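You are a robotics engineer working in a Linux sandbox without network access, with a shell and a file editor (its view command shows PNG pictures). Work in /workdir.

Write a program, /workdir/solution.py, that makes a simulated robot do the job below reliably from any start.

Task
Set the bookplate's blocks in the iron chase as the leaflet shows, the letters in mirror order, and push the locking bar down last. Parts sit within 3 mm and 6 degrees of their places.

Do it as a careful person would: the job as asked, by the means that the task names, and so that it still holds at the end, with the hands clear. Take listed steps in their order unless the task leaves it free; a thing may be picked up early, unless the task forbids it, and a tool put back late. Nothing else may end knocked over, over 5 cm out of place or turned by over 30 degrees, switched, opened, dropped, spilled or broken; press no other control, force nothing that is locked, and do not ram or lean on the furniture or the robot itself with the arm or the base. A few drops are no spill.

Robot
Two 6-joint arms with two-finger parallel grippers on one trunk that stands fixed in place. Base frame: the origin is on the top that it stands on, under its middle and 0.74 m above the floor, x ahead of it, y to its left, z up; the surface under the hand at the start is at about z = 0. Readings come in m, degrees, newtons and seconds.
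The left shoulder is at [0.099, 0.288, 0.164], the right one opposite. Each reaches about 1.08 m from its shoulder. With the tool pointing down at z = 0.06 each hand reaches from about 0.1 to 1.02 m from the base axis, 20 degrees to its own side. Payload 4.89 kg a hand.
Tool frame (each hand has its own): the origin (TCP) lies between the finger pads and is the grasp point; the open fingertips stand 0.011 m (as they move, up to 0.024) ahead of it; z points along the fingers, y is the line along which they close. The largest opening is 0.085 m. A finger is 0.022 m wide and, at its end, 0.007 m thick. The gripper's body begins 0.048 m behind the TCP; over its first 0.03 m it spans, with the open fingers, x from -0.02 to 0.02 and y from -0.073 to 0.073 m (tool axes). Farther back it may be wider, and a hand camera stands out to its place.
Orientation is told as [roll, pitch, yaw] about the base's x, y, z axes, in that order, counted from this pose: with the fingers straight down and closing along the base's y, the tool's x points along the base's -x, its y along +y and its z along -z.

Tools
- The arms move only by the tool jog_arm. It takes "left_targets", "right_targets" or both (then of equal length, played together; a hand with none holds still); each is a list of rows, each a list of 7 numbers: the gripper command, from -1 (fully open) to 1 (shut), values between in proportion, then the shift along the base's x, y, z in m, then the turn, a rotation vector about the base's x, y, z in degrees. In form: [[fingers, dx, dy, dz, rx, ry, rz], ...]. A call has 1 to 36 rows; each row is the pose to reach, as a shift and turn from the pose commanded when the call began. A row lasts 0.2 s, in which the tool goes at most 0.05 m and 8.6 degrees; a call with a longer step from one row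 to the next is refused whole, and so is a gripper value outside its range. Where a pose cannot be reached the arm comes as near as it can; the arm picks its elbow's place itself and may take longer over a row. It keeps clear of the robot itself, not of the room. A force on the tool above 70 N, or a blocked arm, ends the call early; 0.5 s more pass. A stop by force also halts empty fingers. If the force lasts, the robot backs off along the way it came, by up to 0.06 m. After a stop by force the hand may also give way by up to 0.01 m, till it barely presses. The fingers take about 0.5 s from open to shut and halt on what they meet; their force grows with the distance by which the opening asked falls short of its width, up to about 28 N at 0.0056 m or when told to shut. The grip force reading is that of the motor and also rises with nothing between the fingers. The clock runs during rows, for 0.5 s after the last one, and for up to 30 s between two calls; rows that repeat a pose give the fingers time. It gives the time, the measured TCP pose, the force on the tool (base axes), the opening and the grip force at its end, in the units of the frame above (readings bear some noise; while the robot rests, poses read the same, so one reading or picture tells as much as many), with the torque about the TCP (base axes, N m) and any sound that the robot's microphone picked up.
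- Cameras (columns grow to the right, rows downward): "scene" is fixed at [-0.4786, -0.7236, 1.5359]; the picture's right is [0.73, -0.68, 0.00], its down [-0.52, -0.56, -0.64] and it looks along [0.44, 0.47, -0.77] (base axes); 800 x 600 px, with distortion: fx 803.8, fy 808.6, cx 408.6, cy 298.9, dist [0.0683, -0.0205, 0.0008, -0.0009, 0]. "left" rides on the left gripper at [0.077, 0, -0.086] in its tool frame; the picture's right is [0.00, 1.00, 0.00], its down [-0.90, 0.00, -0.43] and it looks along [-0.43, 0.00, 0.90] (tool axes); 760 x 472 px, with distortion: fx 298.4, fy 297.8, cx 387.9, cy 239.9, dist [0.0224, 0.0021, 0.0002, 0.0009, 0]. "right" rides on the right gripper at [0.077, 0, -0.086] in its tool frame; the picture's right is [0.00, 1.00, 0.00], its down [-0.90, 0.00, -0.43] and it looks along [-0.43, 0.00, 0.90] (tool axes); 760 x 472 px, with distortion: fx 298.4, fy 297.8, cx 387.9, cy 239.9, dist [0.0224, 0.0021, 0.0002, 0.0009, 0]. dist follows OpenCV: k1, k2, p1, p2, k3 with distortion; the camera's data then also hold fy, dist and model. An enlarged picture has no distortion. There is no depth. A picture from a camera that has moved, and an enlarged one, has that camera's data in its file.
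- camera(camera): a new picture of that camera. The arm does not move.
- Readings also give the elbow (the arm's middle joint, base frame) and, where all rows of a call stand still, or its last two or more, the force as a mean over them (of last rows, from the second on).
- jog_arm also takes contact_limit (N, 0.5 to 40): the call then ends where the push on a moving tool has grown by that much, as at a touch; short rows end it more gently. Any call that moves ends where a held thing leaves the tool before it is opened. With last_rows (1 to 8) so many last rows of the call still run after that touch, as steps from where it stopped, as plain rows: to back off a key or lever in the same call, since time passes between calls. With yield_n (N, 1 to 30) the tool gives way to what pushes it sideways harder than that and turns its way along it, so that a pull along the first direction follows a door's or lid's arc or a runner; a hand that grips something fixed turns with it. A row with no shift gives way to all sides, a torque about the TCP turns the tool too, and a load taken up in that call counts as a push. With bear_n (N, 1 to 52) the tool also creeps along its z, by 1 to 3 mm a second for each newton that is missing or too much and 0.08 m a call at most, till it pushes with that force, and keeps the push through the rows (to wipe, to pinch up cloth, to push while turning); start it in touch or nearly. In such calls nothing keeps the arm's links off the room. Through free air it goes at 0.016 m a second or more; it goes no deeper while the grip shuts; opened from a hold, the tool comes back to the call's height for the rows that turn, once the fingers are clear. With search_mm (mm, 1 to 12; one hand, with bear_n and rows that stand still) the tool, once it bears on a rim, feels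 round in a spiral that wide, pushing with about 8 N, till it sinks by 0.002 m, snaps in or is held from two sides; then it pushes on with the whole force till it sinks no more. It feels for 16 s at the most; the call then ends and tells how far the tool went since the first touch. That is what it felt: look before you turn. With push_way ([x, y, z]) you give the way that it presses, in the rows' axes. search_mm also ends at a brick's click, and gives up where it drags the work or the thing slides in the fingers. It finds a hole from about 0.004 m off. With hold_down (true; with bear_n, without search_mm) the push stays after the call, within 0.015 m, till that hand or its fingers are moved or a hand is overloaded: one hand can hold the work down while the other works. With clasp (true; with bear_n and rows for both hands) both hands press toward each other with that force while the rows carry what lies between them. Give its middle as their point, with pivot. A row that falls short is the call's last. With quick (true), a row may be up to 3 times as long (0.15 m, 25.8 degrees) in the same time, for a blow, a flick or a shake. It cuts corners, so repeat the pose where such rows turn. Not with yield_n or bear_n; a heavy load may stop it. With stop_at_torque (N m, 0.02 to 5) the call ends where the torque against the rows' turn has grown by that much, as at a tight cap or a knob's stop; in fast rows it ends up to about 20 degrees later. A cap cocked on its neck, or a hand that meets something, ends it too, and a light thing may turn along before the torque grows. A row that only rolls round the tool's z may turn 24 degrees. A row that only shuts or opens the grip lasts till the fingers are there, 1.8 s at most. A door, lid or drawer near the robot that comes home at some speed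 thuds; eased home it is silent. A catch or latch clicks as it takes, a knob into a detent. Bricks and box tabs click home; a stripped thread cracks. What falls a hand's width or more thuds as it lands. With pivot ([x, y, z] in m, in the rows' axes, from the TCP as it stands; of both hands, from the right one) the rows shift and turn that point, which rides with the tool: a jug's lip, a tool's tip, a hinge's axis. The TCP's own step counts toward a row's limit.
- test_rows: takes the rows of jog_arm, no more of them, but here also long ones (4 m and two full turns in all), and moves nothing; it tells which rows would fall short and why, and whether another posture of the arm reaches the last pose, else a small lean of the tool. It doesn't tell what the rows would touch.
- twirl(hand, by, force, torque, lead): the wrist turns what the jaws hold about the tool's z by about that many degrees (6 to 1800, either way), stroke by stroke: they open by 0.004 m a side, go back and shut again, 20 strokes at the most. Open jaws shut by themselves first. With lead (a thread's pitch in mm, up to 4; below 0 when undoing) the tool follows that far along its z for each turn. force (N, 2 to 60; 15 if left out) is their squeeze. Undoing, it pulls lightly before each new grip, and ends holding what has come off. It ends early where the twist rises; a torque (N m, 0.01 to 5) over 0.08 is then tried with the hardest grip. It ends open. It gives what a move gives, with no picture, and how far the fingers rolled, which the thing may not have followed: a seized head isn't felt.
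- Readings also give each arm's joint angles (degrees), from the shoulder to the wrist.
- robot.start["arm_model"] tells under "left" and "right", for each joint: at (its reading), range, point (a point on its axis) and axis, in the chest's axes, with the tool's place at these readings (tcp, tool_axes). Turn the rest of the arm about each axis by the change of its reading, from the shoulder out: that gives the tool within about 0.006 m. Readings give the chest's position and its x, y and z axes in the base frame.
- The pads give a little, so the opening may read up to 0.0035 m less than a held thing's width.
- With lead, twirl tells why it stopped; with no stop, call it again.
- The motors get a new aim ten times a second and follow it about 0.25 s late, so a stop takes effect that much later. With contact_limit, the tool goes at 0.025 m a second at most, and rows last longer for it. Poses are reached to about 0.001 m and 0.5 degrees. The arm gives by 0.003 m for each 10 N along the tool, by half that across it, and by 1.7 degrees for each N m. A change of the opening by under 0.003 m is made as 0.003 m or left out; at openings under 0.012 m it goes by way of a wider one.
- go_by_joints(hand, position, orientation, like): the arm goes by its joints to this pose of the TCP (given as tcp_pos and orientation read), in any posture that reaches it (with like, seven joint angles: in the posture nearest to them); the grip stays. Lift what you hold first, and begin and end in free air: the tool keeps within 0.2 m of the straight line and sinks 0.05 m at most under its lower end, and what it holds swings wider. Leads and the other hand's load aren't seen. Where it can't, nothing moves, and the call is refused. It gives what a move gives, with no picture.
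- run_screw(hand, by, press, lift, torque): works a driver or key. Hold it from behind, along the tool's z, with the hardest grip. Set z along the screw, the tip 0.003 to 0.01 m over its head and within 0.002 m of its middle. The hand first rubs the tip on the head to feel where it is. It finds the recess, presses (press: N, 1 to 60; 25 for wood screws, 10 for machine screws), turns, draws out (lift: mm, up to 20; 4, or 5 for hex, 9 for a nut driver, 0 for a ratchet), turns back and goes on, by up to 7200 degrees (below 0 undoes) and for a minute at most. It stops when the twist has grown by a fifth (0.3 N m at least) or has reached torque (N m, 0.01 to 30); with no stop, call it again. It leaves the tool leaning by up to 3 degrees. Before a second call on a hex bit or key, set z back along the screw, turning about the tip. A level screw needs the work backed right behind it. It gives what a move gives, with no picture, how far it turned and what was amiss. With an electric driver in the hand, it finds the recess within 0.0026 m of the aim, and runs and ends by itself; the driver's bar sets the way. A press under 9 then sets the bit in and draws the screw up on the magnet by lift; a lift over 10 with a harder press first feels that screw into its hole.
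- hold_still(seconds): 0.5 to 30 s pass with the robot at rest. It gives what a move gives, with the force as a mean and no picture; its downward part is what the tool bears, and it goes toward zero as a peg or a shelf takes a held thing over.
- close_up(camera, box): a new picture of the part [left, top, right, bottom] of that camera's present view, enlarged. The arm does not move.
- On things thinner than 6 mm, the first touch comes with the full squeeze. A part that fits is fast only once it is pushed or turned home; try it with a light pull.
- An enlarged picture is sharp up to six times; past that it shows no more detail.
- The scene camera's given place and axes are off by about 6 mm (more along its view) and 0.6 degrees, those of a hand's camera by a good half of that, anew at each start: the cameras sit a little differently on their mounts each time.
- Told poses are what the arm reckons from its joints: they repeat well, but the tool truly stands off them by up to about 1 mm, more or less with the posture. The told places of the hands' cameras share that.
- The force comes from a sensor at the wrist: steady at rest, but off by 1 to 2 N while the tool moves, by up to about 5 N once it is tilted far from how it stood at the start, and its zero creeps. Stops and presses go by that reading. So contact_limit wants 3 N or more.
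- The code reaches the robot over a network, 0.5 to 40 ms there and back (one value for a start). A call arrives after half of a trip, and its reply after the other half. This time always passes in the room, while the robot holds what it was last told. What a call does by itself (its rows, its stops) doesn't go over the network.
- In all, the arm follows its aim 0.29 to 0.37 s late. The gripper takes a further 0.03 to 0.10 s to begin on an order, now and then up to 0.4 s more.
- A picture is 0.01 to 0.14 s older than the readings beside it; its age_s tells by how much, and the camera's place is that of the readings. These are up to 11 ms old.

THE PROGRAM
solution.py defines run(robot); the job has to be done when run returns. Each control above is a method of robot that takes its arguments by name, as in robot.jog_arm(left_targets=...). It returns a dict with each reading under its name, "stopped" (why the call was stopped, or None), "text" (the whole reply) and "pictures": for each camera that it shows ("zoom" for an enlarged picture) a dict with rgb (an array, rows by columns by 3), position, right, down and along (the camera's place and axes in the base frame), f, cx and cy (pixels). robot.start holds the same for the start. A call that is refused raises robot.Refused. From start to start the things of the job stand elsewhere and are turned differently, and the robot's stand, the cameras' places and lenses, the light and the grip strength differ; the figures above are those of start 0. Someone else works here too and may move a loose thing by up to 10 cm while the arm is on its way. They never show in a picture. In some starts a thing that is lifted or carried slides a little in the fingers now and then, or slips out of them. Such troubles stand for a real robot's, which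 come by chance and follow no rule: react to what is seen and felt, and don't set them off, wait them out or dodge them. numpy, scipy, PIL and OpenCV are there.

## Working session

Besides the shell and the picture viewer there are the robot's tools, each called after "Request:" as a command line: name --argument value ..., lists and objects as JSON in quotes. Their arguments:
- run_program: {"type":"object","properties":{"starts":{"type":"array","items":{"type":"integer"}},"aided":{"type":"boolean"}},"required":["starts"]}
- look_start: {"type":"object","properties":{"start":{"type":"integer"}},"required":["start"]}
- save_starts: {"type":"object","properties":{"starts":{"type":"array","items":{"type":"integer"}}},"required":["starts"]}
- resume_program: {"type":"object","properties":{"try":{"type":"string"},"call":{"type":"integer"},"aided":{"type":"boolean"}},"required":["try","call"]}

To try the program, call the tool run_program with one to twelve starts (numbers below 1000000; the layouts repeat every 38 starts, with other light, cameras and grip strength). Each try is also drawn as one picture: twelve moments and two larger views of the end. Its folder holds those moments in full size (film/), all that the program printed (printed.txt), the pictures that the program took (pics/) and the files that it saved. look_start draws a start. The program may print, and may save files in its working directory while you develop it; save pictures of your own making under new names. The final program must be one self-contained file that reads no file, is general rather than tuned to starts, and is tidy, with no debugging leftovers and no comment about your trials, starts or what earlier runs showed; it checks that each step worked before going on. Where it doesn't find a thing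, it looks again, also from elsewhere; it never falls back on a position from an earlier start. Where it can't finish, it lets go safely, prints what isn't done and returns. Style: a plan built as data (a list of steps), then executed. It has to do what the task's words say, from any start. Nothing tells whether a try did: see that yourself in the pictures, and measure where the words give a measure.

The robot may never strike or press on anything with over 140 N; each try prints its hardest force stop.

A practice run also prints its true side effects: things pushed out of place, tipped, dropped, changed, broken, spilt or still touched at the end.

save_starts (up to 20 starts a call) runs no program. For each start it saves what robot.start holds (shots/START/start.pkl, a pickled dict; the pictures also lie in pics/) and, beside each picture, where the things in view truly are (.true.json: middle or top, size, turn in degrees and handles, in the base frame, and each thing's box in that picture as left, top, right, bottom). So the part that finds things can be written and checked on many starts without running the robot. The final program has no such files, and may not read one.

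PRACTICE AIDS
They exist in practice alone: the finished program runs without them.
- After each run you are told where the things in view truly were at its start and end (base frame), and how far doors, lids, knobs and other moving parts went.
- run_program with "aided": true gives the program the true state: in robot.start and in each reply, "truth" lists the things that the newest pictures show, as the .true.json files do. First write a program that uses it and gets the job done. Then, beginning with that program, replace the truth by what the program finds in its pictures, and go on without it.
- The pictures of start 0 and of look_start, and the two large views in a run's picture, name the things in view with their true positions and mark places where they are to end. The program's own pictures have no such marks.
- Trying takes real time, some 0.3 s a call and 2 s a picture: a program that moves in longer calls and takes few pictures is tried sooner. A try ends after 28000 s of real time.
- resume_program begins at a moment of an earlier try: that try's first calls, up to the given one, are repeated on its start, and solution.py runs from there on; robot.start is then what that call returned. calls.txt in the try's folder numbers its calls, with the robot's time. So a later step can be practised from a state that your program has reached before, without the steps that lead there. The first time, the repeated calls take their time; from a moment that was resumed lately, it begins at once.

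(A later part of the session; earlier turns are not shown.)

```bash
cd /workdir && ls && wc -l src/* && cat src/x_debug.py
```

```text
build.sh
dev.py
fmtp.py
kin0.py
lib0.py
mont.py
pics
runs
shots
solution.py
src
start0
survey.py
survey2.py
t_chart.py
t_chase.py
t_col.py
t_fit.py
t_glyph.py
t_mock.py
t_outl.py
t_rec.py
t_show.py
tmp
truthdb.py
   164 src/a_base.py
   200 src/b_arm.py
   133 src/d_fit.py
   192 src/e_shapes.py
   214 src/f_find.py
   219 src/g_room.py
   316 src/h_bench.py
    37 src/i_plan.py
    99 src/j_grips.py
   209 src/k_handle.py
   279 src/l_job.py
    56 src/x_collect.py
    34 src/x_debug.py
    21 src/x_util.py
  2173 total


import time as _time, re
np.set_printoptions(precision=1, suppress=True, linewidth=170)
_CLOCK = {"t": 0.0, "n": 0, "k": 0}
def debug(*a):
    print('%4d %4.0f' % (_CLOCK["n"], _CLOCK["t"]), *a)
def keep(tag, view, shape=None, pose=None):
    im = view.rgb.astype('uint8').copy()
    m = shape and match_edges(view, shape, pose, 0.0005)
    if m:
        for p, w in zip(view.project(pose(m.points)), m.weights):
            cv2.circle(im, tuple(np.int32(p * 16)), 24, (0, 255, 255) if w > .2 else (255, 0, 0), -1, cv2.LINE_AA, 4)
    cv2.imwrite('k%03d_%s.jpg' % (_CLOCK["n"], tag), im[:, :, ::-1])
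class _Spy:
    def __init__(s, r): s.r = r; s.start = r.start; s.Refused = r.Refused
    def __getattr__(s, n):
        def call(**k):
            rep = getattr(s.r, n)(**k); _CLOCK["n"] += 1; _CLOCK["t"] = rep.get("time", _CLOCK["t"])
            if n == 'test_rows' and 'fall short' in rep['text']: debug('   test:', rep['text'][:150].replace('\n', ' '))
            if n == 'jog_arm':
                odd = [l for l in rep['text'].split('\n') if not re.match(r'(time|left_|right_|chest|stopped)', l)]
                if odd or rep['stopped'] and 'force on the tool changed' not in rep['stopped']:
                    debug('   reply:', rep['stopped'], '|', ' '.join(odd)[:300], '|', {k: v for k, v in rep.items() if k.endswith(('tcp_pos', 'gap'))})
            return rep
        return call
_run = run
def run(robot):
    import traceback
    t0 = _time.time()
    try: _run(_Spy(robot))
    except Exception: traceback.print_exc(file=__import__('sys').stdout)
    debug('END cpu %.0f wall %.0f' % (_time.process_time(), _time.time() - t0))
    print(' ' * 1500)
```

```bash
cd /workdir && cat src/a_base.py src/b_arm.py
```

```text
import collections
import functools
import itertools
import math
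from dataclasses import dataclass

import cv2
import numpy as np
from scipy import ndimage
from scipy.spatial.distance import cdist
from scipy.spatial.transform import Rotation

MM = 0.001
X, Y, Z = np.eye(3)
TOOL_DOWN = np.diag([-1.0, 1.0, -1.0])


class Trouble(Exception):
    """A step did not work."""


# ----------------------------------------------------------------------------------------------
# Geometry
# ----------------------------------------------------------------------------------------------

def unit(v):
    return np.asarray(v, float) / np.linalg.norm(v)


def turn(axis, degrees):
    """Rotation matrix about an axis."""
    return cv2.Rodrigues(unit(axis) * math.radians(degrees))[0]


def rotvec(matrix):
    return Rotation.from_matrix(matrix).as_rotvec()


def angle_between(a, b):
    return math.degrees(math.acos(np.clip(unit(a) @ unit(b), -1, 1)))


def turning(a, b):
    """The shortest rotation that takes direction a to direction b."""
    axis = np.cross(a, b)
    return turn(axis if np.linalg.norm(axis) > 1e-9 else np.cross(a, [1, 0, 0.1]), angle_between(a, b))


def compass(degrees):
    return np.array([math.cos(math.radians(degrees)), math.sin(math.radians(degrees)), 0])


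def heading(v):
    return math.degrees(math.atan2(v[1], v[0]))


def wrap(degrees, period=360):
    return (degrees + period / 2) % period - period / 2


class Pose:
    """A rigid placement: position p and axes R (as columns)."""

    def __init__(self, p=(0, 0, 0), R=None):
        self.p = np.array(p, float)
        self.R = np.eye(3) if R is None else np.array(R, float)

    def __matmul__(self, other):
        return Pose(self.R @ other.p + self.p, self.R @ other.R)

    def __call__(self, points):
        return np.asarray(points) @ self.R.T + self.p

    def inv(self):
        return Pose(-self.R.T @ self.p, self.R.T)

    def shifted(self, by):
        return Pose(self.p + by, self.R)

    def nudged(self, step):
        """Moved by a shift and a rotation vector, both in its own axes."""
        return self @ Pose(step[:3], cv2.Rodrigues(np.array(step[3:6], float))[0])

    def degrees_to(self, other):
        return math.degrees(np.linalg.norm(rotvec(other.R @ self.R.T)))

    def between(self, other, share):
        spin = cv2.Rodrigues(rotvec(other.R @ self.R.T) * share)[0]
        return Pose(self.p + (other.p - self.p) * share, spin @ self.R)

    @property
    def yaw(self):
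        return heading(self.R[:, 0])

    @property
    def tilt(self):
        return angle_between(self.R[:, 2], Z)


class Chain:
    """Forward and inverse kinematics of one arm, from the robot's own arm model."""

    JOINTS = [0, 1, 3, 4, 5, 6]

    def __init__(self, start, side):
        model = start["arm_model"][side]
        chest = Pose(start["chest position"], np.array(start["chest axes"]).T)
        self.home = np.radians(model["at"])[self.JOINTS]
        self.range = np.radians(model["range"])[self.JOINTS]
        self.points = chest(model["point"])[self.JOINTS]
        self.axes = np.array([unit(chest.R @ model["axis"][j]) for j in self.JOINTS])
        axes = Rotation.from_matrix(np.array(model["tool_axes"]).T).as_matrix()
        self.tool = chest @ Pose(model["tcp"], axes)
        self.base = self.points[0] * [1, 1, 0]

    def forward(self, q):
        """The tool's pose, and a point and the axis of every joint."""
        R, t, points, axes = np.eye(3), np.zeros(3), [], []
        for point, axis, angle in zip(self.points, self.axes, q - self.home):
            points.append(R @ point + t)
            axes.append(R @ axis)
            R = R @ cv2.Rodrigues(axis * angle)[0]
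            t = points[-1] - R @ point
        return Pose(t, R) @ self.tool, np.array(points), np.array(axes)

    def balls(self, q):
        """The links as balls (x, y, z, radius): those at the base, and those that reach out."""
        tool, (hub, shoulder, elbow, wrist, bend, flange), _ = self.forward(q)
        knuckle = flange - 0.1 * tool.R[:, 2]

        def link(a, b, radius, count):
            return np.c_[np.linspace(a, b, count), np.full(count, radius)]

        return (np.r_[link(self.base + 0.01 * Z, hub + 0.02 * Z, 0.066, 6), link(hub, shoulder, 0.063, 4),
                      link(shoulder, elbow + shoulder - hub, 0.056, 9)],
                np.r_[link(elbow, wrist, 0.05, 7), link(wrist, bend, 0.055, 3),
                      link(bend, knuckle, 0.055, 3), link(knuckle, flange, 0.046, 3)])

    def solve(self, goal, near=None):
        """Joint angles for a tool pose, in the arm's usual posture or near a given one."""
        if near is None:
            q = self.home.copy()
            swing = wrap(heading(goal.p - self.base) - heading(self.tool.p - self.base))
            q[0] += math.radians(swing) * self.axes[0][2]
            pose, _, axes = self.forward(q)
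            roll = rotvec(goal.R @ pose.R.T) @ axes[5]
            q[5] += roll
        else:
            q = near.copy()
        for _ in range(40):
            pose, points, axes = self.forward(q)
            error = np.r_[goal.p - pose.p, 0.3 * rotvec(goal.R @ pose.R.T)]
            if np.linalg.norm(error) < 2e-5:
                break
            jacobian = np.c_[np.cross(axes, pose.p - points), 0.3 * axes].T
            step = np.linalg.solve(jacobian.T @ jacobian + 1e-5 * np.eye(6), jacobian.T @ error)
            q += step * min(1.0, 0.5 / np.abs(step).max())
        else:
            return None
        if near is None:
            q[5] = math.radians(wrap(math.degrees(q[5])))
        spare = np.radians([2, 2, 8, 3, 3, 3])
        inside = np.all(q > self.range[:, 0] + spare) and np.all(q < self.range[:, 1] - spare)
        return q if inside and math.sin(q[4]) > (0.4 if near is None else 0.1) else None


# ----------------------------------------------------------------------------------------------
# Arms and their cameras
# ----------------------------------------------------------------------------------------------

FULL_OPENING = 85 * MM
PAD_HALF_WIDTH = 11 * MM
CAMERA = Pose([0.077, 0, -0.086], np.array([[0, 1, 0], unit([-0.903, 0, -0.43]),
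                                            unit([-0.43, 0, 0.903])]).T)
SIGHT = unit([-0.14, 0, 0.99])  # a line of sight, in tool axes, that passes clear of the fingers
CAMERA_BALLS = np.array([[80, 0, -94, 30], [52, 0, -115, 22]]) * MM


def tip_lead(gap):
    """How far the fingertips stand ahead of the TCP at an opening."""
    return np.interp(gap / MM, [0, 17, 34, 38, 55, 85], [23.9, 24.3, 23.2, 22.9, 20.2, 10.9]) * MM


def gripper_balls(gap):
    """The gripper as balls (x, y, z, radius) in the tool's frame."""
    inner, tip = gap / MM / 2, tip_lead(gap) / MM
    finger = [(x, inner + y, tip - z, 0.3)
              for x in (-11, -5.5, 0, 5.5, 11) for y in (0.5, 7) for z in (0, 9, 20)]
    finger += [(x, inner + 3.5, tip - z, 4.5) for x in (-7, 0, 7) for z in range(4, 36, 7)]
    finger += [(0, inner + 14, tip - 42, 14), (0, inner + 17, tip - 58, 15),
               (0, 40, -76, 22), (0, 12, -70, 22)]
    body = [(0, 0, -100, 40), (0, 0, -130, 42)]
    return np.r_[finger, np.array(finger) * [1, -1, 1, 1], body] * MM


def carried(pose, balls):
    return np.c_[pose(balls[:, :3]), balls[:, 3]]


def screened(eye, points, balls):
    """Whether any of the balls lies between the eye and each point."""
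    rays, centres = np.reshape(points, (-1, 3)) - eye, balls[:, :3] - eye
    lengths = np.linalg.norm(rays, axis=1, keepdims=True)
    ahead = rays / lengths @ centres.T
    nearest = np.clip(ahead, 0, lengths)
    apart = np.sum(centres ** 2, axis=1) - 2 * nearest * ahead + nearest ** 2
    return np.any(apart < balls[:, 3] ** 2, axis=1).reshape(np.shape(points)[:-1])


class View:
    """An undistorted picture with the place of the hand camera that took it."""

    def __init__(self, picture, arm, screens):
        self.rgb = np.asarray(picture["rgb"], np.float32)
        self.f = picture["f"]
        self.centre = np.array([picture["cx"], picture["cy"]], float)
        axes = np.array([picture["right"], picture["down"], picture["along"]]).T
        self.told = Pose(picture["position"], Rotation.from_matrix(axes).as_matrix())
        self.arm, self.screens = arm, screens

    @property
    def pose(self):
        return self.told @ self.arm.mount_error

    def evidence(self):
        return colour_evidence(self.rgb)

    def project(self, points):
        local = self.pose.inv()(points)
        return local[..., :2] / np.maximum(local[..., 2:], 1e-3) * self.f + self.centre

    def scale(self, point):
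        """Pixels a metre at a point."""
        return self.f / max(0.02, self.pose.inv()(point)[2])

    def frames(self, points, border=0):
        at = self.project(points)
        size = np.array(self.rgb.shape[1::-1])
        return np.all((at > border) & (at < size - 1 - border), axis=-1)

    def sees(self, points, border=0):
        """Whether points lie in the picture and aren't hidden by the robot."""
        seen = self.frames(points, border)
        seen[seen] = ~screened(self.pose.p, points[seen], self.screens)
        return seen


class Arm:
    """One arm: its readings, its moves and its camera."""

    def __init__(self, robot, side):
        self.robot, self.side = robot, side
        self.sign = 1 if side == "left" else -1
        self.chain = Chain(robot.start, side)
        self.lens = robot.start["pictures"][side]
        self.mount_error = Pose()
        self.fingers = -1.0
        self.read(robot.start)

    def read(self, reply):
        axes = Rotation.from_euler("xyz", reply[self.side + "_orientation"], degrees=True)
        self.pose = Pose(reply[self.side + "_tcp_pos"], axes.as_matrix() @ TOOL_DOWN)
        self.q = np.radians(reply[self.side + "_joint angles"])[Chain.JOINTS]
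        self.gap = reply[self.side + "_finger_gap"]
        self.force = np.array(reply[self.side + "_wrist_force"])

    def rows(self, poses):
        """Rows for a list of poses; the turn runs on smoothly beyond half a turn."""
        rows, last = [], np.zeros(3)
        for pose in poses:
            spin = np.degrees(rotvec(pose.R @ self.pose.R.T))
            if spin.any():
                spin = min((spin + k * 360 * unit(spin) for k in (-1, 0, 1)),
                           key=lambda s: np.linalg.norm(s - last))
            last = spin
            rows.append([float(v) for v in (self.fingers, *(pose.p - self.pose.p), *spin)])
        return {self.side + "_targets": rows}

    def play(self, poses, **options):
        """Runs through the poses, one a row. Returns whether a touch ended the move."""
        while poses:
            poses = self.line(self.pose, poses[0])[:-1] + poses
            count = 1
            while count < min(35, len(poses)) and self.pose.degrees_to(poses[count]) < 170:
                count += 1
            reply = self.robot.jog_arm(**self.rows(poses[:count] + [poses[count - 1]]), **options)
            self.read(reply)
            if reply["stopped"]:
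                if "contact_limit" in options and "force on the tool changed" in reply["stopped"]:
                    return True
                raise Trouble(reply["stopped"])
            if np.linalg.norm(self.pose.p - poses[count - 1].p) > 6 * MM and not options:
                raise Trouble("the arm fell short")
            poses = poses[count:]
        return False

    def can_follow(self, poses):
        """Asks the robot whether every pose along a way is in reach."""
        picks = np.unique(np.round(np.linspace(0, len(poses) - 1, 36)).astype(int))
        try:
            text = self.robot.test_rows(**self.rows([poses[k] for k in picks]))["text"]
        except self.robot.Refused:
            return False
        return "fall short" not in text

    def move(self, goal, step=0.04):
        """Goes in a straight line."""
        self.play(self.line(self.pose, goal, step))

    def feel(self, goal, step=0.5 * MM, limit=3):
        """Goes in a straight line until it touches something. Returns whether it did."""
        return self.play(self.line(self.pose, goal, step), contact_limit=limit)

    def open_to(self, gap):
        self.fingers = float(np.clip(1 - 2 * gap / FULL_OPENING, -1, 1))
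        self.play([self.pose] * 2)

    @staticmethod
    def line(start, goal, step=0.04):
        """Poses along a straight line."""
        count = max(1, math.ceil(max(np.linalg.norm(goal.p - start.p) / max(step, 1e-6),
                                     start.degrees_to(goal) / 8.3)))
        return [start.between(goal, k / count) for k in range(1, count + 1)]

    def sweep(self, start, q_start, goal, q_goal):
        """Poses and joint angles along a line in the joints, at evenly changing height."""
        count = 1
        while True:
            shares = np.linspace(0, 1, count + 1)
            angles = [q_start + s * (q_goal - q_start) for s in shares]
            poses = [self.chain.forward(q)[0] for q in angles]
            off_start, off_goal = start.p - poses[0].p, goal.p - poses[-1].p
            for s, pose in zip(shares, poses):
                pose.p += off_start * (1 - s) + off_goal * s
                pose.p[2] = start.p[2] * (1 - s) + goal.p[2] * s
            poses[0], poses[-1] = start, goal
            longest = max(max(np.linalg.norm(a.p - b.p) / 0.039, a.degrees_to(b) / 8)
                          for a, b in zip(poses, poses[1:]))
            if longest <= 1:
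                return poses[1:], angles[1:]
            count = max(count + 1, int(count * longest))

    @staticmethod
    def looking(target, eye, yaw):
        """The tool pose that puts the camera at eye, with the target in clear sight."""
        axes = turn(Z, yaw) @ TOOL_DOWN
        axes = turning(axes @ SIGHT, np.asarray(target) - eye) @ axes
        return Pose(eye - axes @ CAMERA.p, axes)

    def picture(self, target, span, screens):
        """An enlarged picture about a point, at least span high there."""
        local = (self.pose @ CAMERA).inv()(target)
        height, width = self.lens["rgb"].shape[:2]
        f = self.lens["f"]
        middle = local[:2] / local[2] * f + [self.lens["cx"], self.lens["cy"]]
        stretch = np.linalg.norm(local) / local[2]
        half = np.clip(span / 2 * f / local[2] * stretch, height / 12, height / 2)
        half = np.array([half * width / height, half])
        middle = np.clip(middle, half, [width, height] - half)
        box = [int(round(v)) for v in (*(middle - half), *(middle + half))]
        reply = self.robot.close_up(camera=self.side, box=box)
        return View(reply["pictures"]["zoom"], self,
                    np.r_[screens, carried(self.pose, gripper_balls(self.gap))])
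```

```bash
cd /workdir && cat src/d_fit.py src/e_shapes.py src/f_find.py
```

```text
# ----------------------------------------------------------------------------------------------
# Fitting models to the edges in pictures
# ----------------------------------------------------------------------------------------------

WARM = np.array([1.0, 0.0, -1.0])    # wood against felt, board or iron
YELLOW = np.array([0.0, 1.0, -1.0])  # wood against black, red or glinting ink
GREY = np.array([0.8, -1.6, 0.8])    # iron against green felt


@dataclass
class Edges:
    """Points on a model's edges. Its tint falls when one steps off an edge along `out`."""
    points: np.ndarray
    along: np.ndarray
    out: np.ndarray
    tint: np.ndarray

    @staticmethod
    def between(starts, ends, outs, tint, spacing, margin=0.0):
        """Evenly spaced points on straight edges."""
        starts, ends = np.reshape(starts, (-1, 3)), np.reshape(ends, (-1, 3))
        lengths = np.linalg.norm(ends - starts, axis=1)
        counts = np.maximum(1, np.round((lengths - 2 * margin) / spacing)).astype(int)
        which = np.repeat(np.arange(len(counts)), counts)
        shares = (np.arange(len(which)) - (np.cumsum(counts) - counts)[which] + 0.5) / counts[which]
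        along = ((ends - starts) / lengths[:, None])[which]
        run = margin + shares * (lengths[which] - 2 * margin)
        return Edges(starts[which] + along * run[:, None], along,
                     np.reshape(outs, (-1, 3))[which], np.tile(tint, (len(which), 1)))

    def __add__(self, other):
        return Edges(*(np.r_[a, b] for a, b in zip(vars(self).values(), vars(other).values())))

    def __getitem__(self, which):
        return Edges(*(a[which] for a in vars(self).values()))


@dataclass
class Match:
    """Where a model's edge points were found in one view."""
    view: View
    points: np.ndarray
    normals: np.ndarray
    found: np.ndarray
    weights: np.ndarray

    def misses(self, pose):
        return np.sum((self.view.project(pose(self.points)) - self.found) * self.normals, axis=1)


def match_edges(view, shape, pose, reach):
    """Searches the picture across each edge point, up to reach (m) to either side."""
    edges = shape.edges(pose.inv()(view.pose.p))
    edges = edges[view.sees(pose(edges.points), 4)]
    if not len(edges.points):
        return None
    at = view.project(pose(edges.points))
    along = view.project(pose(edges.points + edges.along * 1e-4)) - at
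    along /= np.linalg.norm(along, axis=1, keepdims=True) + 1e-9
    normals = along[:, ::-1] * [1, -1]
    outward = view.project(pose(edges.points + edges.out * 1e-4)) - at
    normals *= np.sign(np.sum(normals * outward, axis=1, keepdims=True))

    scale = view.scale(pose.p)
    pixels = max(2.0, reach * scale)
    step = max(0.5, pixels / 16)
    across = np.arange(-math.ceil(pixels / step) - 4, math.ceil(pixels / step) + 5) * step
    colours = 0
    for slide in np.linspace(-0.4, 0.4, 5) * shape.spacing * scale:
        grid = np.float32((at + along * slide)[:, None] + normals[:, None] * across[:, None])
        colours = colours + cv2.remap(view.rgb, grid, None, cv2.INTER_LINEAR,
                                      borderMode=cv2.BORDER_REPLICATE) / 5
    tint = np.einsum("nmc,nc->nm", colours, edges.tint)
    light = colours.sum(axis=2) + 30
    hue_fall = -ndimage.gaussian_filter1d(tint / light, 1.6, axis=1, order=1, mode="nearest")
    fall = hue_fall if pixels > 3 else -ndimage.gaussian_filter1d(tint, 1.6, axis=1, order=1,
                                                                  mode="nearest")
    favour = np.exp(-0.5 * (across / pixels) ** 2) * (np.abs(across) <= pixels + step)
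    rows, best = np.arange(len(at)), np.clip((fall * favour).argmax(axis=1), 1, len(across) - 2)
    before, peak, after = (fall[rows, best + k] for k in (-1, 0, 1))
    fine = np.clip(0.5 * (after - before) / np.maximum(2 * peak - before - after, 1e-9), -1, 1)
    strength = np.clip((hue_fall[rows, best] - 0.002) / 0.008, 0, 1)
    weights = strength * (peak >= np.maximum(before, after) * 0.97)
    return Match(view, edges.points, normals, at + normals * (across[best] + fine * step)[:, None],
                 weights)


def solve_step(misses, weights, count, prior, tolerance):
    """One robust Gauss-Newton step. misses(step) and prior(step) give residuals."""
    probes = np.eye(count) * 1e-6
    base, held = misses(np.zeros(count)), prior(np.zeros(count))
    slope = np.array([misses(probe) - base for probe in probes]).T / 1e-6
    pull = np.array([prior(probe) - held for probe in probes]).T / 1e-6
    step = np.zeros(count)
    for _ in range(5):
        trust = weights / (1 + ((base + slope @ step) / tolerance) ** 2) ** 2 / tolerance ** 2
        step = -np.linalg.solve(slope.T @ (slope * trust[:, None]) + pull.T @ pull,
                                slope.T @ (base * trust) + pull.T @ held)
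    return step


FREE = (5 * MM, 5 * MM, 5 * MM, 10, 10, 10)
FLAT = (20 * MM, 20 * MM, 0.3 * MM, 0.01, 0.01, 20)


def fit_pose(shape, pose, views, reaches, leeway=FREE):
    """Refines a pose by the edges. Returns it with the share of edge points that agree.

    leeway tells how far it is expected to be off along and about its own axes (m, degrees).
    """
    first, leeway = pose, np.r_[leeway[:3], np.radians(leeway[3:])]
    matches = []
    for reach in reaches:
        matches = [m for m in (match_edges(v, shape, pose, reach) for v in views) if m]
        if not matches:
            return pose, 0.0

        def misses(step):
            moved = pose.nudged(step)
            return np.concatenate([m.misses(moved) for m in matches])

        def prior(step):
            off = first.inv() @ pose.nudged(step)
            return np.r_[off.p, rotvec(off.R)] / leeway

        tolerance = max(1.2, 0.6 * reach * views[0].scale(pose.p))
        weights = np.concatenate([m.weights for m in matches])
        pose = pose.nudged(solve_step(misses, weights, 6, prior, tolerance))
    near = [(np.abs(m.misses(pose)) < max(1.0, 0.4 * MM * m.view.scale(pose.p)))
            & (m.weights > 0.2) for m in matches]
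    return pose, float(np.concatenate(near).mean())


# ----------------------------------------------------------------------------------------------
# Shapes of the parts
# ----------------------------------------------------------------------------------------------

PALE, BROWN, BLACK, RED = 1, 2, 3, 4  # colours of surfaces; 0 is the background

# Reliefs as they look from above, in 0.1 mm about the block's middle. "/" begins a hole.
GLYPHS = {
    "E": "-62,140 -68,122 -70,60 -66,50 -46,44 -44,-14 -48,-58 -60,-32 -76,-32 -80,-36 -74,-136 "
         "-70,-140 76,-140 84,-128 84,-118 76,-108 60,-104 52,-88 52,90 60,104 74,106 82,114 "
         "82,136 76,140 / 6,-18 10,-22 12,-100 4,-106 -26,-104 -40,-92 -48,-78 -48,-60 -40,-64 "
         "-26,-64 -12,-24 -4,-18 / -22,102 6,104 10,100 12,28 8,22 -4,22 -12,28 -18,38 -24,68 "
         "-40,72 -34,90",
    "X": "-94,140 -98,136 -96,110 -90,104 -76,102 -64,88 -40,50 -22,8 -72,-88 -84,-102 -102,-110 "
         "-102,-136 -96,-140 -10,-140 -6,-134 -6,-110 -20,-104 -24,-94 0,-48 8,-42 38,-92 34,-102 "
         "18,-106 14,-128 18,-138 100,-138 106,-130 104,-110 70,-90 24,-6 24,4 70,90 80,102 "
         "102,110 104,136 94,140 10,140 6,134 4,114 10,106 22,102 22,96 6,64 -6,50 -18,62 -34,94 "
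         "-30,102 -20,104 -14,112 -16,138 -22,142",
    "L": "68,144 -4,144 -16,138 -16,110 4,104 12,94 12,-90 -4,-102 -32,-96 -44,-80 -54,-36 -60,-28 "
         "-74,-32 -78,-44 -74,-56 -72,-132 -68,-140 64,-142 74,-136 74,-108 48,-94 48,90 58,106 "
         "70,106 74,110 76,132 74,140",
    "I": "-38,140 -46,134 -46,112 -28,102 -20,88 -18,-66 -22,-96 -26,-102 -46,-110 -48,-130 "
         "-46,-136 -38,-140 38,-140 46,-134 46,-112 28,-102 20,-88 18,66 22,96 26,102 46,110 "
         "48,130 46,136 38,140",
    "B": "-26,140 -58,122 -72,90 -72,48 -56,12 -74,-4 -88,-32 -90,-68 -80,-106 -52,-132 -32,-140 "
         "80,-140 86,-136 88,-112 80,-106 64,-102 56,-92 58,86 60,96 68,104 88,110 88,136 82,140 / "
         "-12,-12 12,-16 14,-22 12,-96 8,-102 -4,-104 -18,-102 -40,-84 -44,-74 -40,-30 -32,-20 / "
         "-8,104 8,104 14,96 10,26 -14,28 -24,36 -30,48 -28,88 -18,100",
    "R": "-24,136 -50,118 -58,106 -64,84 -64,42 -58,24 -42,0 -54,-30 -62,-78 -70,-94 -80,-90 "
         "-88,-92 -96,-102 -98,-112 -86,-130 -68,-140 -54,-142 -42,-136 -24,-104 -18,-54 -10,-28 "
         "4,-20 18,-20 24,-28 24,-92 6,-106 6,-132 14,-136 94,-136 98,-128 96,-106 74,-98 68,-90 "
         "64,10 66,94 74,104 96,110 96,134 90,140 -4,140 / -6,102 18,104 22,100 24,24 18,20 -6,22 "
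         "-18,32 -22,44 -24,80 -18,94",
    "S": "-54,140 -60,128 -56,44 -38,44 -26,88 -16,100 -4,106 12,106 22,98 28,84 28,66 10,42 "
         "-34,16 -58,-14 -68,-44 -68,-70 -60,-98 -46,-124 -22,-138 12,-138 36,-126 44,-128 50,-136 "
         "62,-136 66,-130 66,-38 62,-26 50,-26 44,-30 36,-76 26,-94 12,-104 -8,-106 -26,-90 "
         "-30,-58 -16,-36 34,-8 54,20 64,68 58,104 44,126 24,140 -8,140 -32,130 -42,140",}
HALF_FERN = ("6,-204 6,-176 10,-166 72,-154 104,-142 196,-92 106,-106 56,-126 8,-148 8,-110 60,-98 "
             "128,-76 200,-32 100,-48 8,-90 8,-52 54,-42 104,-26 188,22 104,10 10,-30 10,10 46,16 "
             "104,34 162,72 94,66 10,28 8,66 64,78 92,92 124,118 64,114 10,90 8,122 46,132 76,160 "
             "48,164 14,154 14,194 4,210")
PETAL = "40,96 38,136 32,168 20,188 0,196 -20,188 -32,168 -38,136"


def outlines(text):
    return [np.array([pair.split(",") for pair in loop.split()], float) * 0.1 * MM
            for loop in text.split("/")]


def circle(radius):
    angles = np.linspace(0, 2 * math.pi, 16, endpoint=False)
    return radius * np.c_[np.cos(angles), np.sin(angles)]


def rectangle(half_x, half_y):
    return np.array([[-1, -1], [1, -1], [1, 1], [-1, 1]]) * [half_x, half_y]


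def at_height(points, z):
    return np.c_[points, np.full(len(points), z)]


def fill(canvas, loops, colour):
    cv2.fillPoly(canvas, [np.int32(np.round(loop * 16)) for loop in loops], colour, shift=4)


@dataclass
class Crest:
    """A prism on top of a block, from low to high over its body."""
    loops: list
    low: float
    high: float
    colour: int


class Block:
    """A wooden box with a relief or a knob. Its frame lies in the middle of the box."""

    ROUNDING = 0.6 * MM

    def __init__(self, name, size, colour, crests=(), two_way=False):
        self.name, self.colour, self.crests, self.two_way = name, colour, crests, two_way
        self.half = np.array(size) * MM / 2
        self.corners = self.half * [[i, j, k] for i in (-1, 1) for j in (-1, 1) for k in (-1, 1)]
        self.top = self.half[2] + max([0] + [crest.high for crest in crests])
        self.radius = float(np.linalg.norm([*self.half[:2], self.top]))
        self.spacing = max(1.6 * MM, self.radius / 22)
        self.colours = sorted({colour} | {crest.colour for crest in crests})
        self.rims = [self.rim(crest) for crest in crests if crest.colour != colour]

    def face(self):
        """Its top alone, which is all that shows of it between its neighbours."""
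        return Block(self.name, (*self.half[:2] * 2 / MM, 1.2), self.colour, self.crests)

    def rim(self, crest):
        """Edge points round the foot of an inked relief; `out` leads into the ink."""
        starts = np.concatenate(crest.loops)
        ends = np.concatenate([np.roll(loop, -1, axis=0) for loop in crest.loops])
        outs = (ends - starts)[:, ::-1] * [1, -1]
        outs /= np.linalg.norm(outs, axis=1, keepdims=True)
        for k, probe in enumerate((starts + ends) / 2 + outs * 0.02 * MM):
            around = sum(cv2.pointPolygonTest(np.float32(loop / MM), tuple(probe / MM), False) > 0
                         for loop in crest.loops)
            outs[k] *= 1 if around % 2 else -1
        long = np.linalg.norm(ends - starts, axis=1) > 0.9 * MM
        return Edges.between(at_height(starts[long], self.half[2]), at_height(ends[long], self.half[2]),
                             at_height(outs[long], 0), YELLOW, self.spacing), crest.high

    def paint(self, canvas, project, eye):
        """Paints its colours as seen from eye. project takes its own points to the canvas."""
        def paint_body():
            fill(canvas, [cv2.convexHull(np.float32(project(self.corners)))[:, 0]], self.colour)

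        if eye[2] > self.half[2]:
            paint_body()
        for crest in self.crests:
            ends = np.cumsum([len(loop) for loop in crest.loops])[:-1]
            points = np.concatenate(crest.loops)
            low, high = (project(at_height(points, self.half[2] + z)) for z in (crest.low, crest.high))
            layers = 2 + int(np.linalg.norm(high[0] - low[0]) / 1.5)
            for share in np.linspace(0, 1, min(layers, 12)):
                fill(canvas, np.split(low + share * (high - low), ends), crest.colour)
        if eye[2] <= self.half[2]:
            paint_body()

    def silhouette(self, eye):
        starts, ends, outs = [], [], []
        for k, along in enumerate(np.eye(3)):
            i, j = (k + 1) % 3, (k + 2) % 3
            for a, b in ((-1, -1), (-1, 1), (1, -1), (1, 1)):
                if (a * eye[i] > self.half[i]) != (b * eye[j] > self.half[j]):
                    corner = a * np.eye(3)[i] + b * np.eye(3)[j]
                    middle = corner * (self.half - self.ROUNDING)
                    out = unit(np.cross(along, eye - middle))
                    out *= np.sign(out @ corner)
                    middle = middle + out * self.ROUNDING
                    starts.append(middle - along * self.half[k])
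                    ends.append(middle + along * self.half[k])
                    outs.append(out)
        return Edges.between(starts, ends, outs, WARM, self.spacing, 1 * MM)

    def edges(self, eye):
        """The points where, seen from eye, its wood borders on something else."""
        edges = self.silhouette(eye)
        for rim, high in self.rims if eye[2] > self.top else ():
            hidden = np.sum((eye - rim.points) * rim.out, axis=1) > 0
            edges += Edges(rim.points + np.outer(hidden, Z * high), rim.along, rim.out, rim.tint)
        size = 300
        sight = unit(eye)
        right = unit(np.cross(sight, [0.6, 0.7, 0.1]))
        axes = np.array([right, np.cross(sight, right)]).T * size / (2.4 * self.radius)

        def project(points):
            rays = points - eye
            return rays @ axes * (np.linalg.norm(eye) / -(rays @ sight))[:, None] + size / 2

        canvas = np.zeros((size, size), np.uint8)
        self.paint(canvas, project, eye)
        at = project(edges.points)
        across = (project(edges.points + edges.along * MM) - at)[:, ::-1] * [1, -1]
        across *= np.sign(np.sum(across * (project(edges.points + edges.out * MM) - at), axis=1))[:, None]
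        across *= max(2.2, 0.7 * MM * size / (2.4 * self.radius)) / (np.linalg.norm(across, axis=1, keepdims=True) + 1e-9)
        inside, outside = (canvas[tuple(np.int32(np.clip(np.round(p), 0, size - 1)).T[::-1])]
                           for p in (at - across, at + across))
        return edges[(inside == self.colour) & (outside != self.colour)]


def inked(name, size, loops, ink, two_way=False):
    return Block(name, (*size, 20), PALE, [Crest(loops, 0, 3 * MM, ink)], two_way)


def make_blocks():
    widths = {"E": 19.05, "X": 23.7, "L": 17.65, "I": 12.1, "B": 20.45, "R": 22.0, "S": 16.1}
    blocks = [inked(name, (width, 34), outlines(GLYPHS[name]), BLACK, two_way=name == "I")
              for name, width in widths.items()]
    half = outlines(HALF_FERN)[0]
    fern = [np.r_[half, half[::-1] * [-1, 1]], rectangle(26.7 * MM, 23.7 * MM),
            rectangle(25.4 * MM, 22.3 * MM)]
    petals = np.concatenate([outlines(PETAL)[0] @ turn(Z, 45 * k)[:2, :2].T for k in range(8)])
    knob = [Crest([circle(5 * MM)], 0, 13 * MM, PALE), Crest([circle(8 * MM)], 13 * MM, 26 * MM, PALE)]
    blocks += [inked("fern", (58, 52), fern, BLACK),
               inked("flower", (49.3, 52), [petals, circle(3.1 * MM)], RED, two_way=True),
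               Block("space", (13.7, 34, 20), BROWN, two_way=True),
               Block("strip", (157, 14, 14), BROWN, two_way=True),
               Block("bar", (157, 20, 14), PALE, knob, two_way=True)]
    return {block.name: block for block in blocks}


BLOCKS = make_blocks()


# ----------------------------------------------------------------------------------------------
# Recognising parts
# ----------------------------------------------------------------------------------------------

def ramp(values, zero, one):
    return np.clip((values - zero) / (one - zero), 0, 1)


def tones(rgb):
    """Brightness, two hues, and how much like wood and like felt each pixel looks."""
    red, green, blue = np.moveaxis(cv2.GaussianBlur(rgb, (0, 0), 1.0), 2, 0)
    light = red + green + blue + 30
    warm, yellow = (red - blue) / light, (green - blue) / light
    wood = ramp(warm * (1 + 2 * ramp(light, 550, 750)), 0.07, 0.14)
    return light, warm, yellow, wood, ramp(yellow - 0.55 * warm, 0.02, 0.05)


def colour_evidence(rgb):
    """How well each pixel fits PALE, BROWN, BLACK and RED, from -1 to 1."""
    light, warm, yellow, wood, felt = tones(rgb)
    ruddy = ramp(0.46 * warm - yellow, 0.05, 0.08)
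    brown = ramp(0.46 * warm - yellow, -0.005, 0.015)
    return np.dstack([wood * (2 - 1.2 * brown - 0.8 * ruddy) - 1,
                      wood * (0.9 + 1.1 * brown - 2 * ruddy) - 1,
                      (1 + ramp(light, 300, 200)) * (1 - np.maximum(wood, felt)) - 1,
                      2 * wood * ruddy - 1]).astype(np.float32)


@dataclass(eq=False)
class Part:
    """A block at a place. score is the area (mm²) of the pictures that it explains."""
    block: Block
    pose: Pose
    score: float = 0.0
    fit: float = 0.0    # the share of its edges that was found
    likeness: float = 0.0  # how well its colours agree, up to 1
    flat: bool = False
    snags: int = 0      # how often no grip was found for it

    @property
    def corners(self):
        return self.pose(self.block.corners)

    @property
    def upright(self):
        return self.pose.tilt < 40

    @property
    def up(self):
        """Which of its own directions points up."""
        k = np.abs(self.pose.R[2]).argmax()
        return np.eye(3)[k] * np.sign(self.pose.R[2, k])

    def same_reading(self, other):
        """Whether both tell the same block, turned the same way."""
        turns = [0, 180] if self.block.two_way else [0]
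        return self.block is other.block and any(
            (self.pose @ Pose(R=turn(Z, t))).degrees_to(other.pose) < 25 for t in turns)


class Patch:
    """The colour evidence of a view round a point, at a chosen pitch."""

    def __init__(self, view, centre, reach, pitch, known=()):
        zoom = 1 / (pitch * view.scale(centre))
        self.eye, self.area, half = view.pose.p, (pitch / MM) ** 2, round(reach / pitch)
        warp = np.c_[np.eye(2) * zoom, half - view.project(centre) * zoom]
        lens = np.array([[view.f, 0, view.centre[0]], [0, view.f, view.centre[1]], [0, 0, 1]])
        inverse = view.pose.inv()
        self.matrix = np.r_[warp, [Z]] @ lens @ np.c_[inverse.R, inverse.p]
        smooth = cv2.blur(view.evidence, (2 * int(0.5 / zoom) + 1,) * 2)
        grid = np.stack(np.meshgrid(*[np.linspace(0, 2 * half, 24)] * 2), -1)
        rays = np.dstack([((grid - warp[:, 2]) / zoom - view.centre) / view.f, np.ones((24, 24))])
        seen = view.sees(view.pose(rays * inverse(centre)[2]))
        self.seen = cv2.resize(np.float32(seen), (2 * half + 1,) * 2) > 0.6
        self.evidence = cv2.warpAffine(smooth, warp, self.seen.shape) * self.seen[..., None]
        for part in known:
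            if view.frames(part.pose.p, -300):
                taken = self.painted(part.block, part.pose) > 0
                self.evidence[taken] = np.minimum(self.evidence[taken], 0)

    def project(self, points, pose=Pose()):
        at = points @ (self.matrix[:, :3] @ pose.R).T + self.matrix @ np.r_[pose.p, 1]
        return at[..., :2] / at[..., 2:]

    def painted(self, block, pose):
        canvas = np.zeros(self.evidence.shape[:2], np.uint8)
        block.paint(canvas, lambda points: self.project(points, pose), pose.inv()(self.eye))
        return canvas

    def score(self, block, pose):
        canvas = self.painted(block, pose)
        return self.area * sum(self.evidence[:, :, c - 1][canvas == c].sum() for c in block.colours)

    def likeness(self, block, pose):
        painted = self.painted(block, pose) > 0
        return self.score(block, pose) / self.area / max(1, 0.3 * painted.sum(), painted[self.seen].sum())

    def scores(self, block, poses, shifts):
        """A table of scores for several poses, each moved by several shifts in whole pixels."""
        margin = np.abs(shifts).max()
        canvases = np.array([self.painted(block, pose)[margin:-margin, margin:-margin] for pose in poses])
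        total = 0
        for c in block.colours:
            windows = np.lib.stride_tricks.sliding_window_view(self.evidence[:, :, c - 1], canvases.shape[1:])
            used = np.any(canvases == c, axis=0)
            windows = windows[shifts[:, 1] + margin, shifts[:, 0] + margin][:, used]
            total = total + np.float32(canvases[:, used] == c) @ windows.T
        return self.area * total


def restings(block):
    """The ways a block may lie: its axes, the height of its middle, and its period in yaw."""
    ups = [Z, X, Y] + ([] if block.two_way else [-X, -Y]) + ([-Z] if block.crests else [])
    for up in ups:
        height = block.top if up[2] < 0 else np.abs(up) @ block.half
        if height < 2.9 * block.half[up == 0].min() and not (block.name == "strip" and up[1]):
            axes = turn(X, 90 - 90 * up[2]) if up[2] else turn(np.cross(up, Z), 90)
            yield axes, height, 180 if not block.crests or block.two_way and up[2] else 360
    if block.rims:
        for axis in [X, Y] + ([] if block.two_way else [-X, -Y]):
            yield turn(axis, min(20, 0.55 / block.radius)), block.half[2], 360


def guesses(block, views, spot, play, known):
    """The best placements of a block near a spot, from a coarse search."""
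    pitch = min(2.2 * MM, block.radius / 19)
    middle = np.array([spot[0], spot[1], 0.014])
    patches = [Patch(view, middle, 1.1 * block.radius + 1.3 * play + 8 * MM, pitch, known)
               for view in views]
    steps = np.arange(-play, play + 1e-6, pitch)
    offsets = np.array([(x, y, z) for x in steps for y in steps for z in (0, 4 * MM, 8 * MM)])
    rings = [[Pose([spot[0], spot[1], height], turn(Z, yaw) @ axes)
              for yaw in np.linspace(0, period, round(period * block.radius / 0.32), endpoint=False)]
             for axes, height, period in restings(block)]
    table = np.mean([patch.scores(block, sum(rings, []), np.int32(np.round(
        patch.project(middle + offsets) - patch.project(middle)))) for patch in patches], axis=0)
    found = []
    for ring, rows in zip(rings, np.split(table, np.cumsum([len(ring) for ring in rings]))):
        best = rows.max(axis=1)
        for k in np.flatnonzero((best >= np.roll(best, 1)) & (best >= np.roll(best, -1))):
            found.append((Part(block, ring[k].shifted(offsets[rows[k].argmax()]), best[k]), patches))
    return found


def climb(part, patches):
    """Shifts and tilts a part about its top for as long as its score grows."""
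    def score(pose):
        return np.mean([patch.score(part.block, pose) for patch in patches])

    pose, best = part.pose, score(part.pose)
    for shift in (1.5 * MM, 0.8 * MM):
        for _ in range(4):
            before = best
            for axis in np.r_[np.eye(3), -np.eye(3)]:
                top = Z * (pose(part.block.corners)[:, 2].max() - pose.p[2])
                spin = turn(axis, math.degrees(shift / part.block.radius) * (1 if axis[2] else 2))
                for moved in (pose.shifted(axis * shift), Pose(pose.p + top - spin @ top, spin @ pose.R)):
                    value = score(moved)
                    if value > best:
                        pose, best = moved, value
            if best == before:
                break
    return Part(part.block, pose, best)


def fitted(block, pose, views, known=(), leeway=FREE):
    """Fits a block to the edges, and scores it finely."""
    pose, fit = fit_pose(block, pose, views, np.array([1.5, 1, 0.7, 0.5, 0.4]) * MM, leeway)
    patches = [Patch(view, pose.p, 1.1 * block.radius, block.radius / 100, known) for view in views]
    score = np.mean([patch.score(block, pose) for patch in patches])
    likeness = np.mean([patch.likeness(block, pose) for patch in patches])
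    sunk = max(0.0, -pose(block.corners)[:, 2].min() - 2 * MM)
    return Part(block, pose, score * (1 + 0.25 * fit) * (1 - 20 * sunk), fit, likeness)


def levelled(part, grounds):
    """The nearest pose in which the part lies flat, at one of the heights of the ground."""
    axis = np.abs(part.pose.R[2]).argmax()
    up, half = part.pose.R[:, axis] * np.sign(part.pose.R[2, axis]), part.block.half[axis]
    top = part.pose.p + up * half
    ground = min(grounds, key=lambda height: abs(top[2] - 2 * half - height))
    return Pose([*top[:2], ground + half], turning(up, Z) @ part.pose.R)


def sharpen(part, views, known, grounds):
    """The part fitted to the edges: flat, unless a tilt explains the pictures clearly better."""
    free = fitted(part.block, part.pose, views, known)
    pose = levelled(free, grounds)
    vertical = np.abs(pose.R[2]) > 0.5
    leeway = np.r_[np.where(vertical, 0.3 * MM, 10 * MM), np.where(vertical, 10, 0.01)]
    flat = fitted(part.block, pose, views, known, leeway)
    flat.flat = True
    return flat if flat.score > free.score * (0.88 if part.block.colour == BROWN else 0.95) else free


def distinct(parts, count):
    """The best few of (part, ...) entries, without repeats of one reading."""
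    kept = []
    for entry in sorted(parts, key=lambda entry: -entry[0].score):
        if len(kept) < count and not any(entry[0].same_reading(other[0]) for other in kept):
            kept.append(entry)
    return kept


def recognise(views, spot, blocks, play, known, grounds):
    """The readings of what lies near a spot, the best first."""
    found = [g for block in blocks for g in guesses(block, views, spot, play, known)]
    found = (distinct([g for g in found if g[0].upright], 8)
             + distinct([g for g in found if not g[0].upright], 5))
    climbed = distinct([(climb(*guess),) for guess in found], 6)
    return sorted((sharpen(part, views, known, grounds) for part, in climbed), key=lambda part: -part.score)
```

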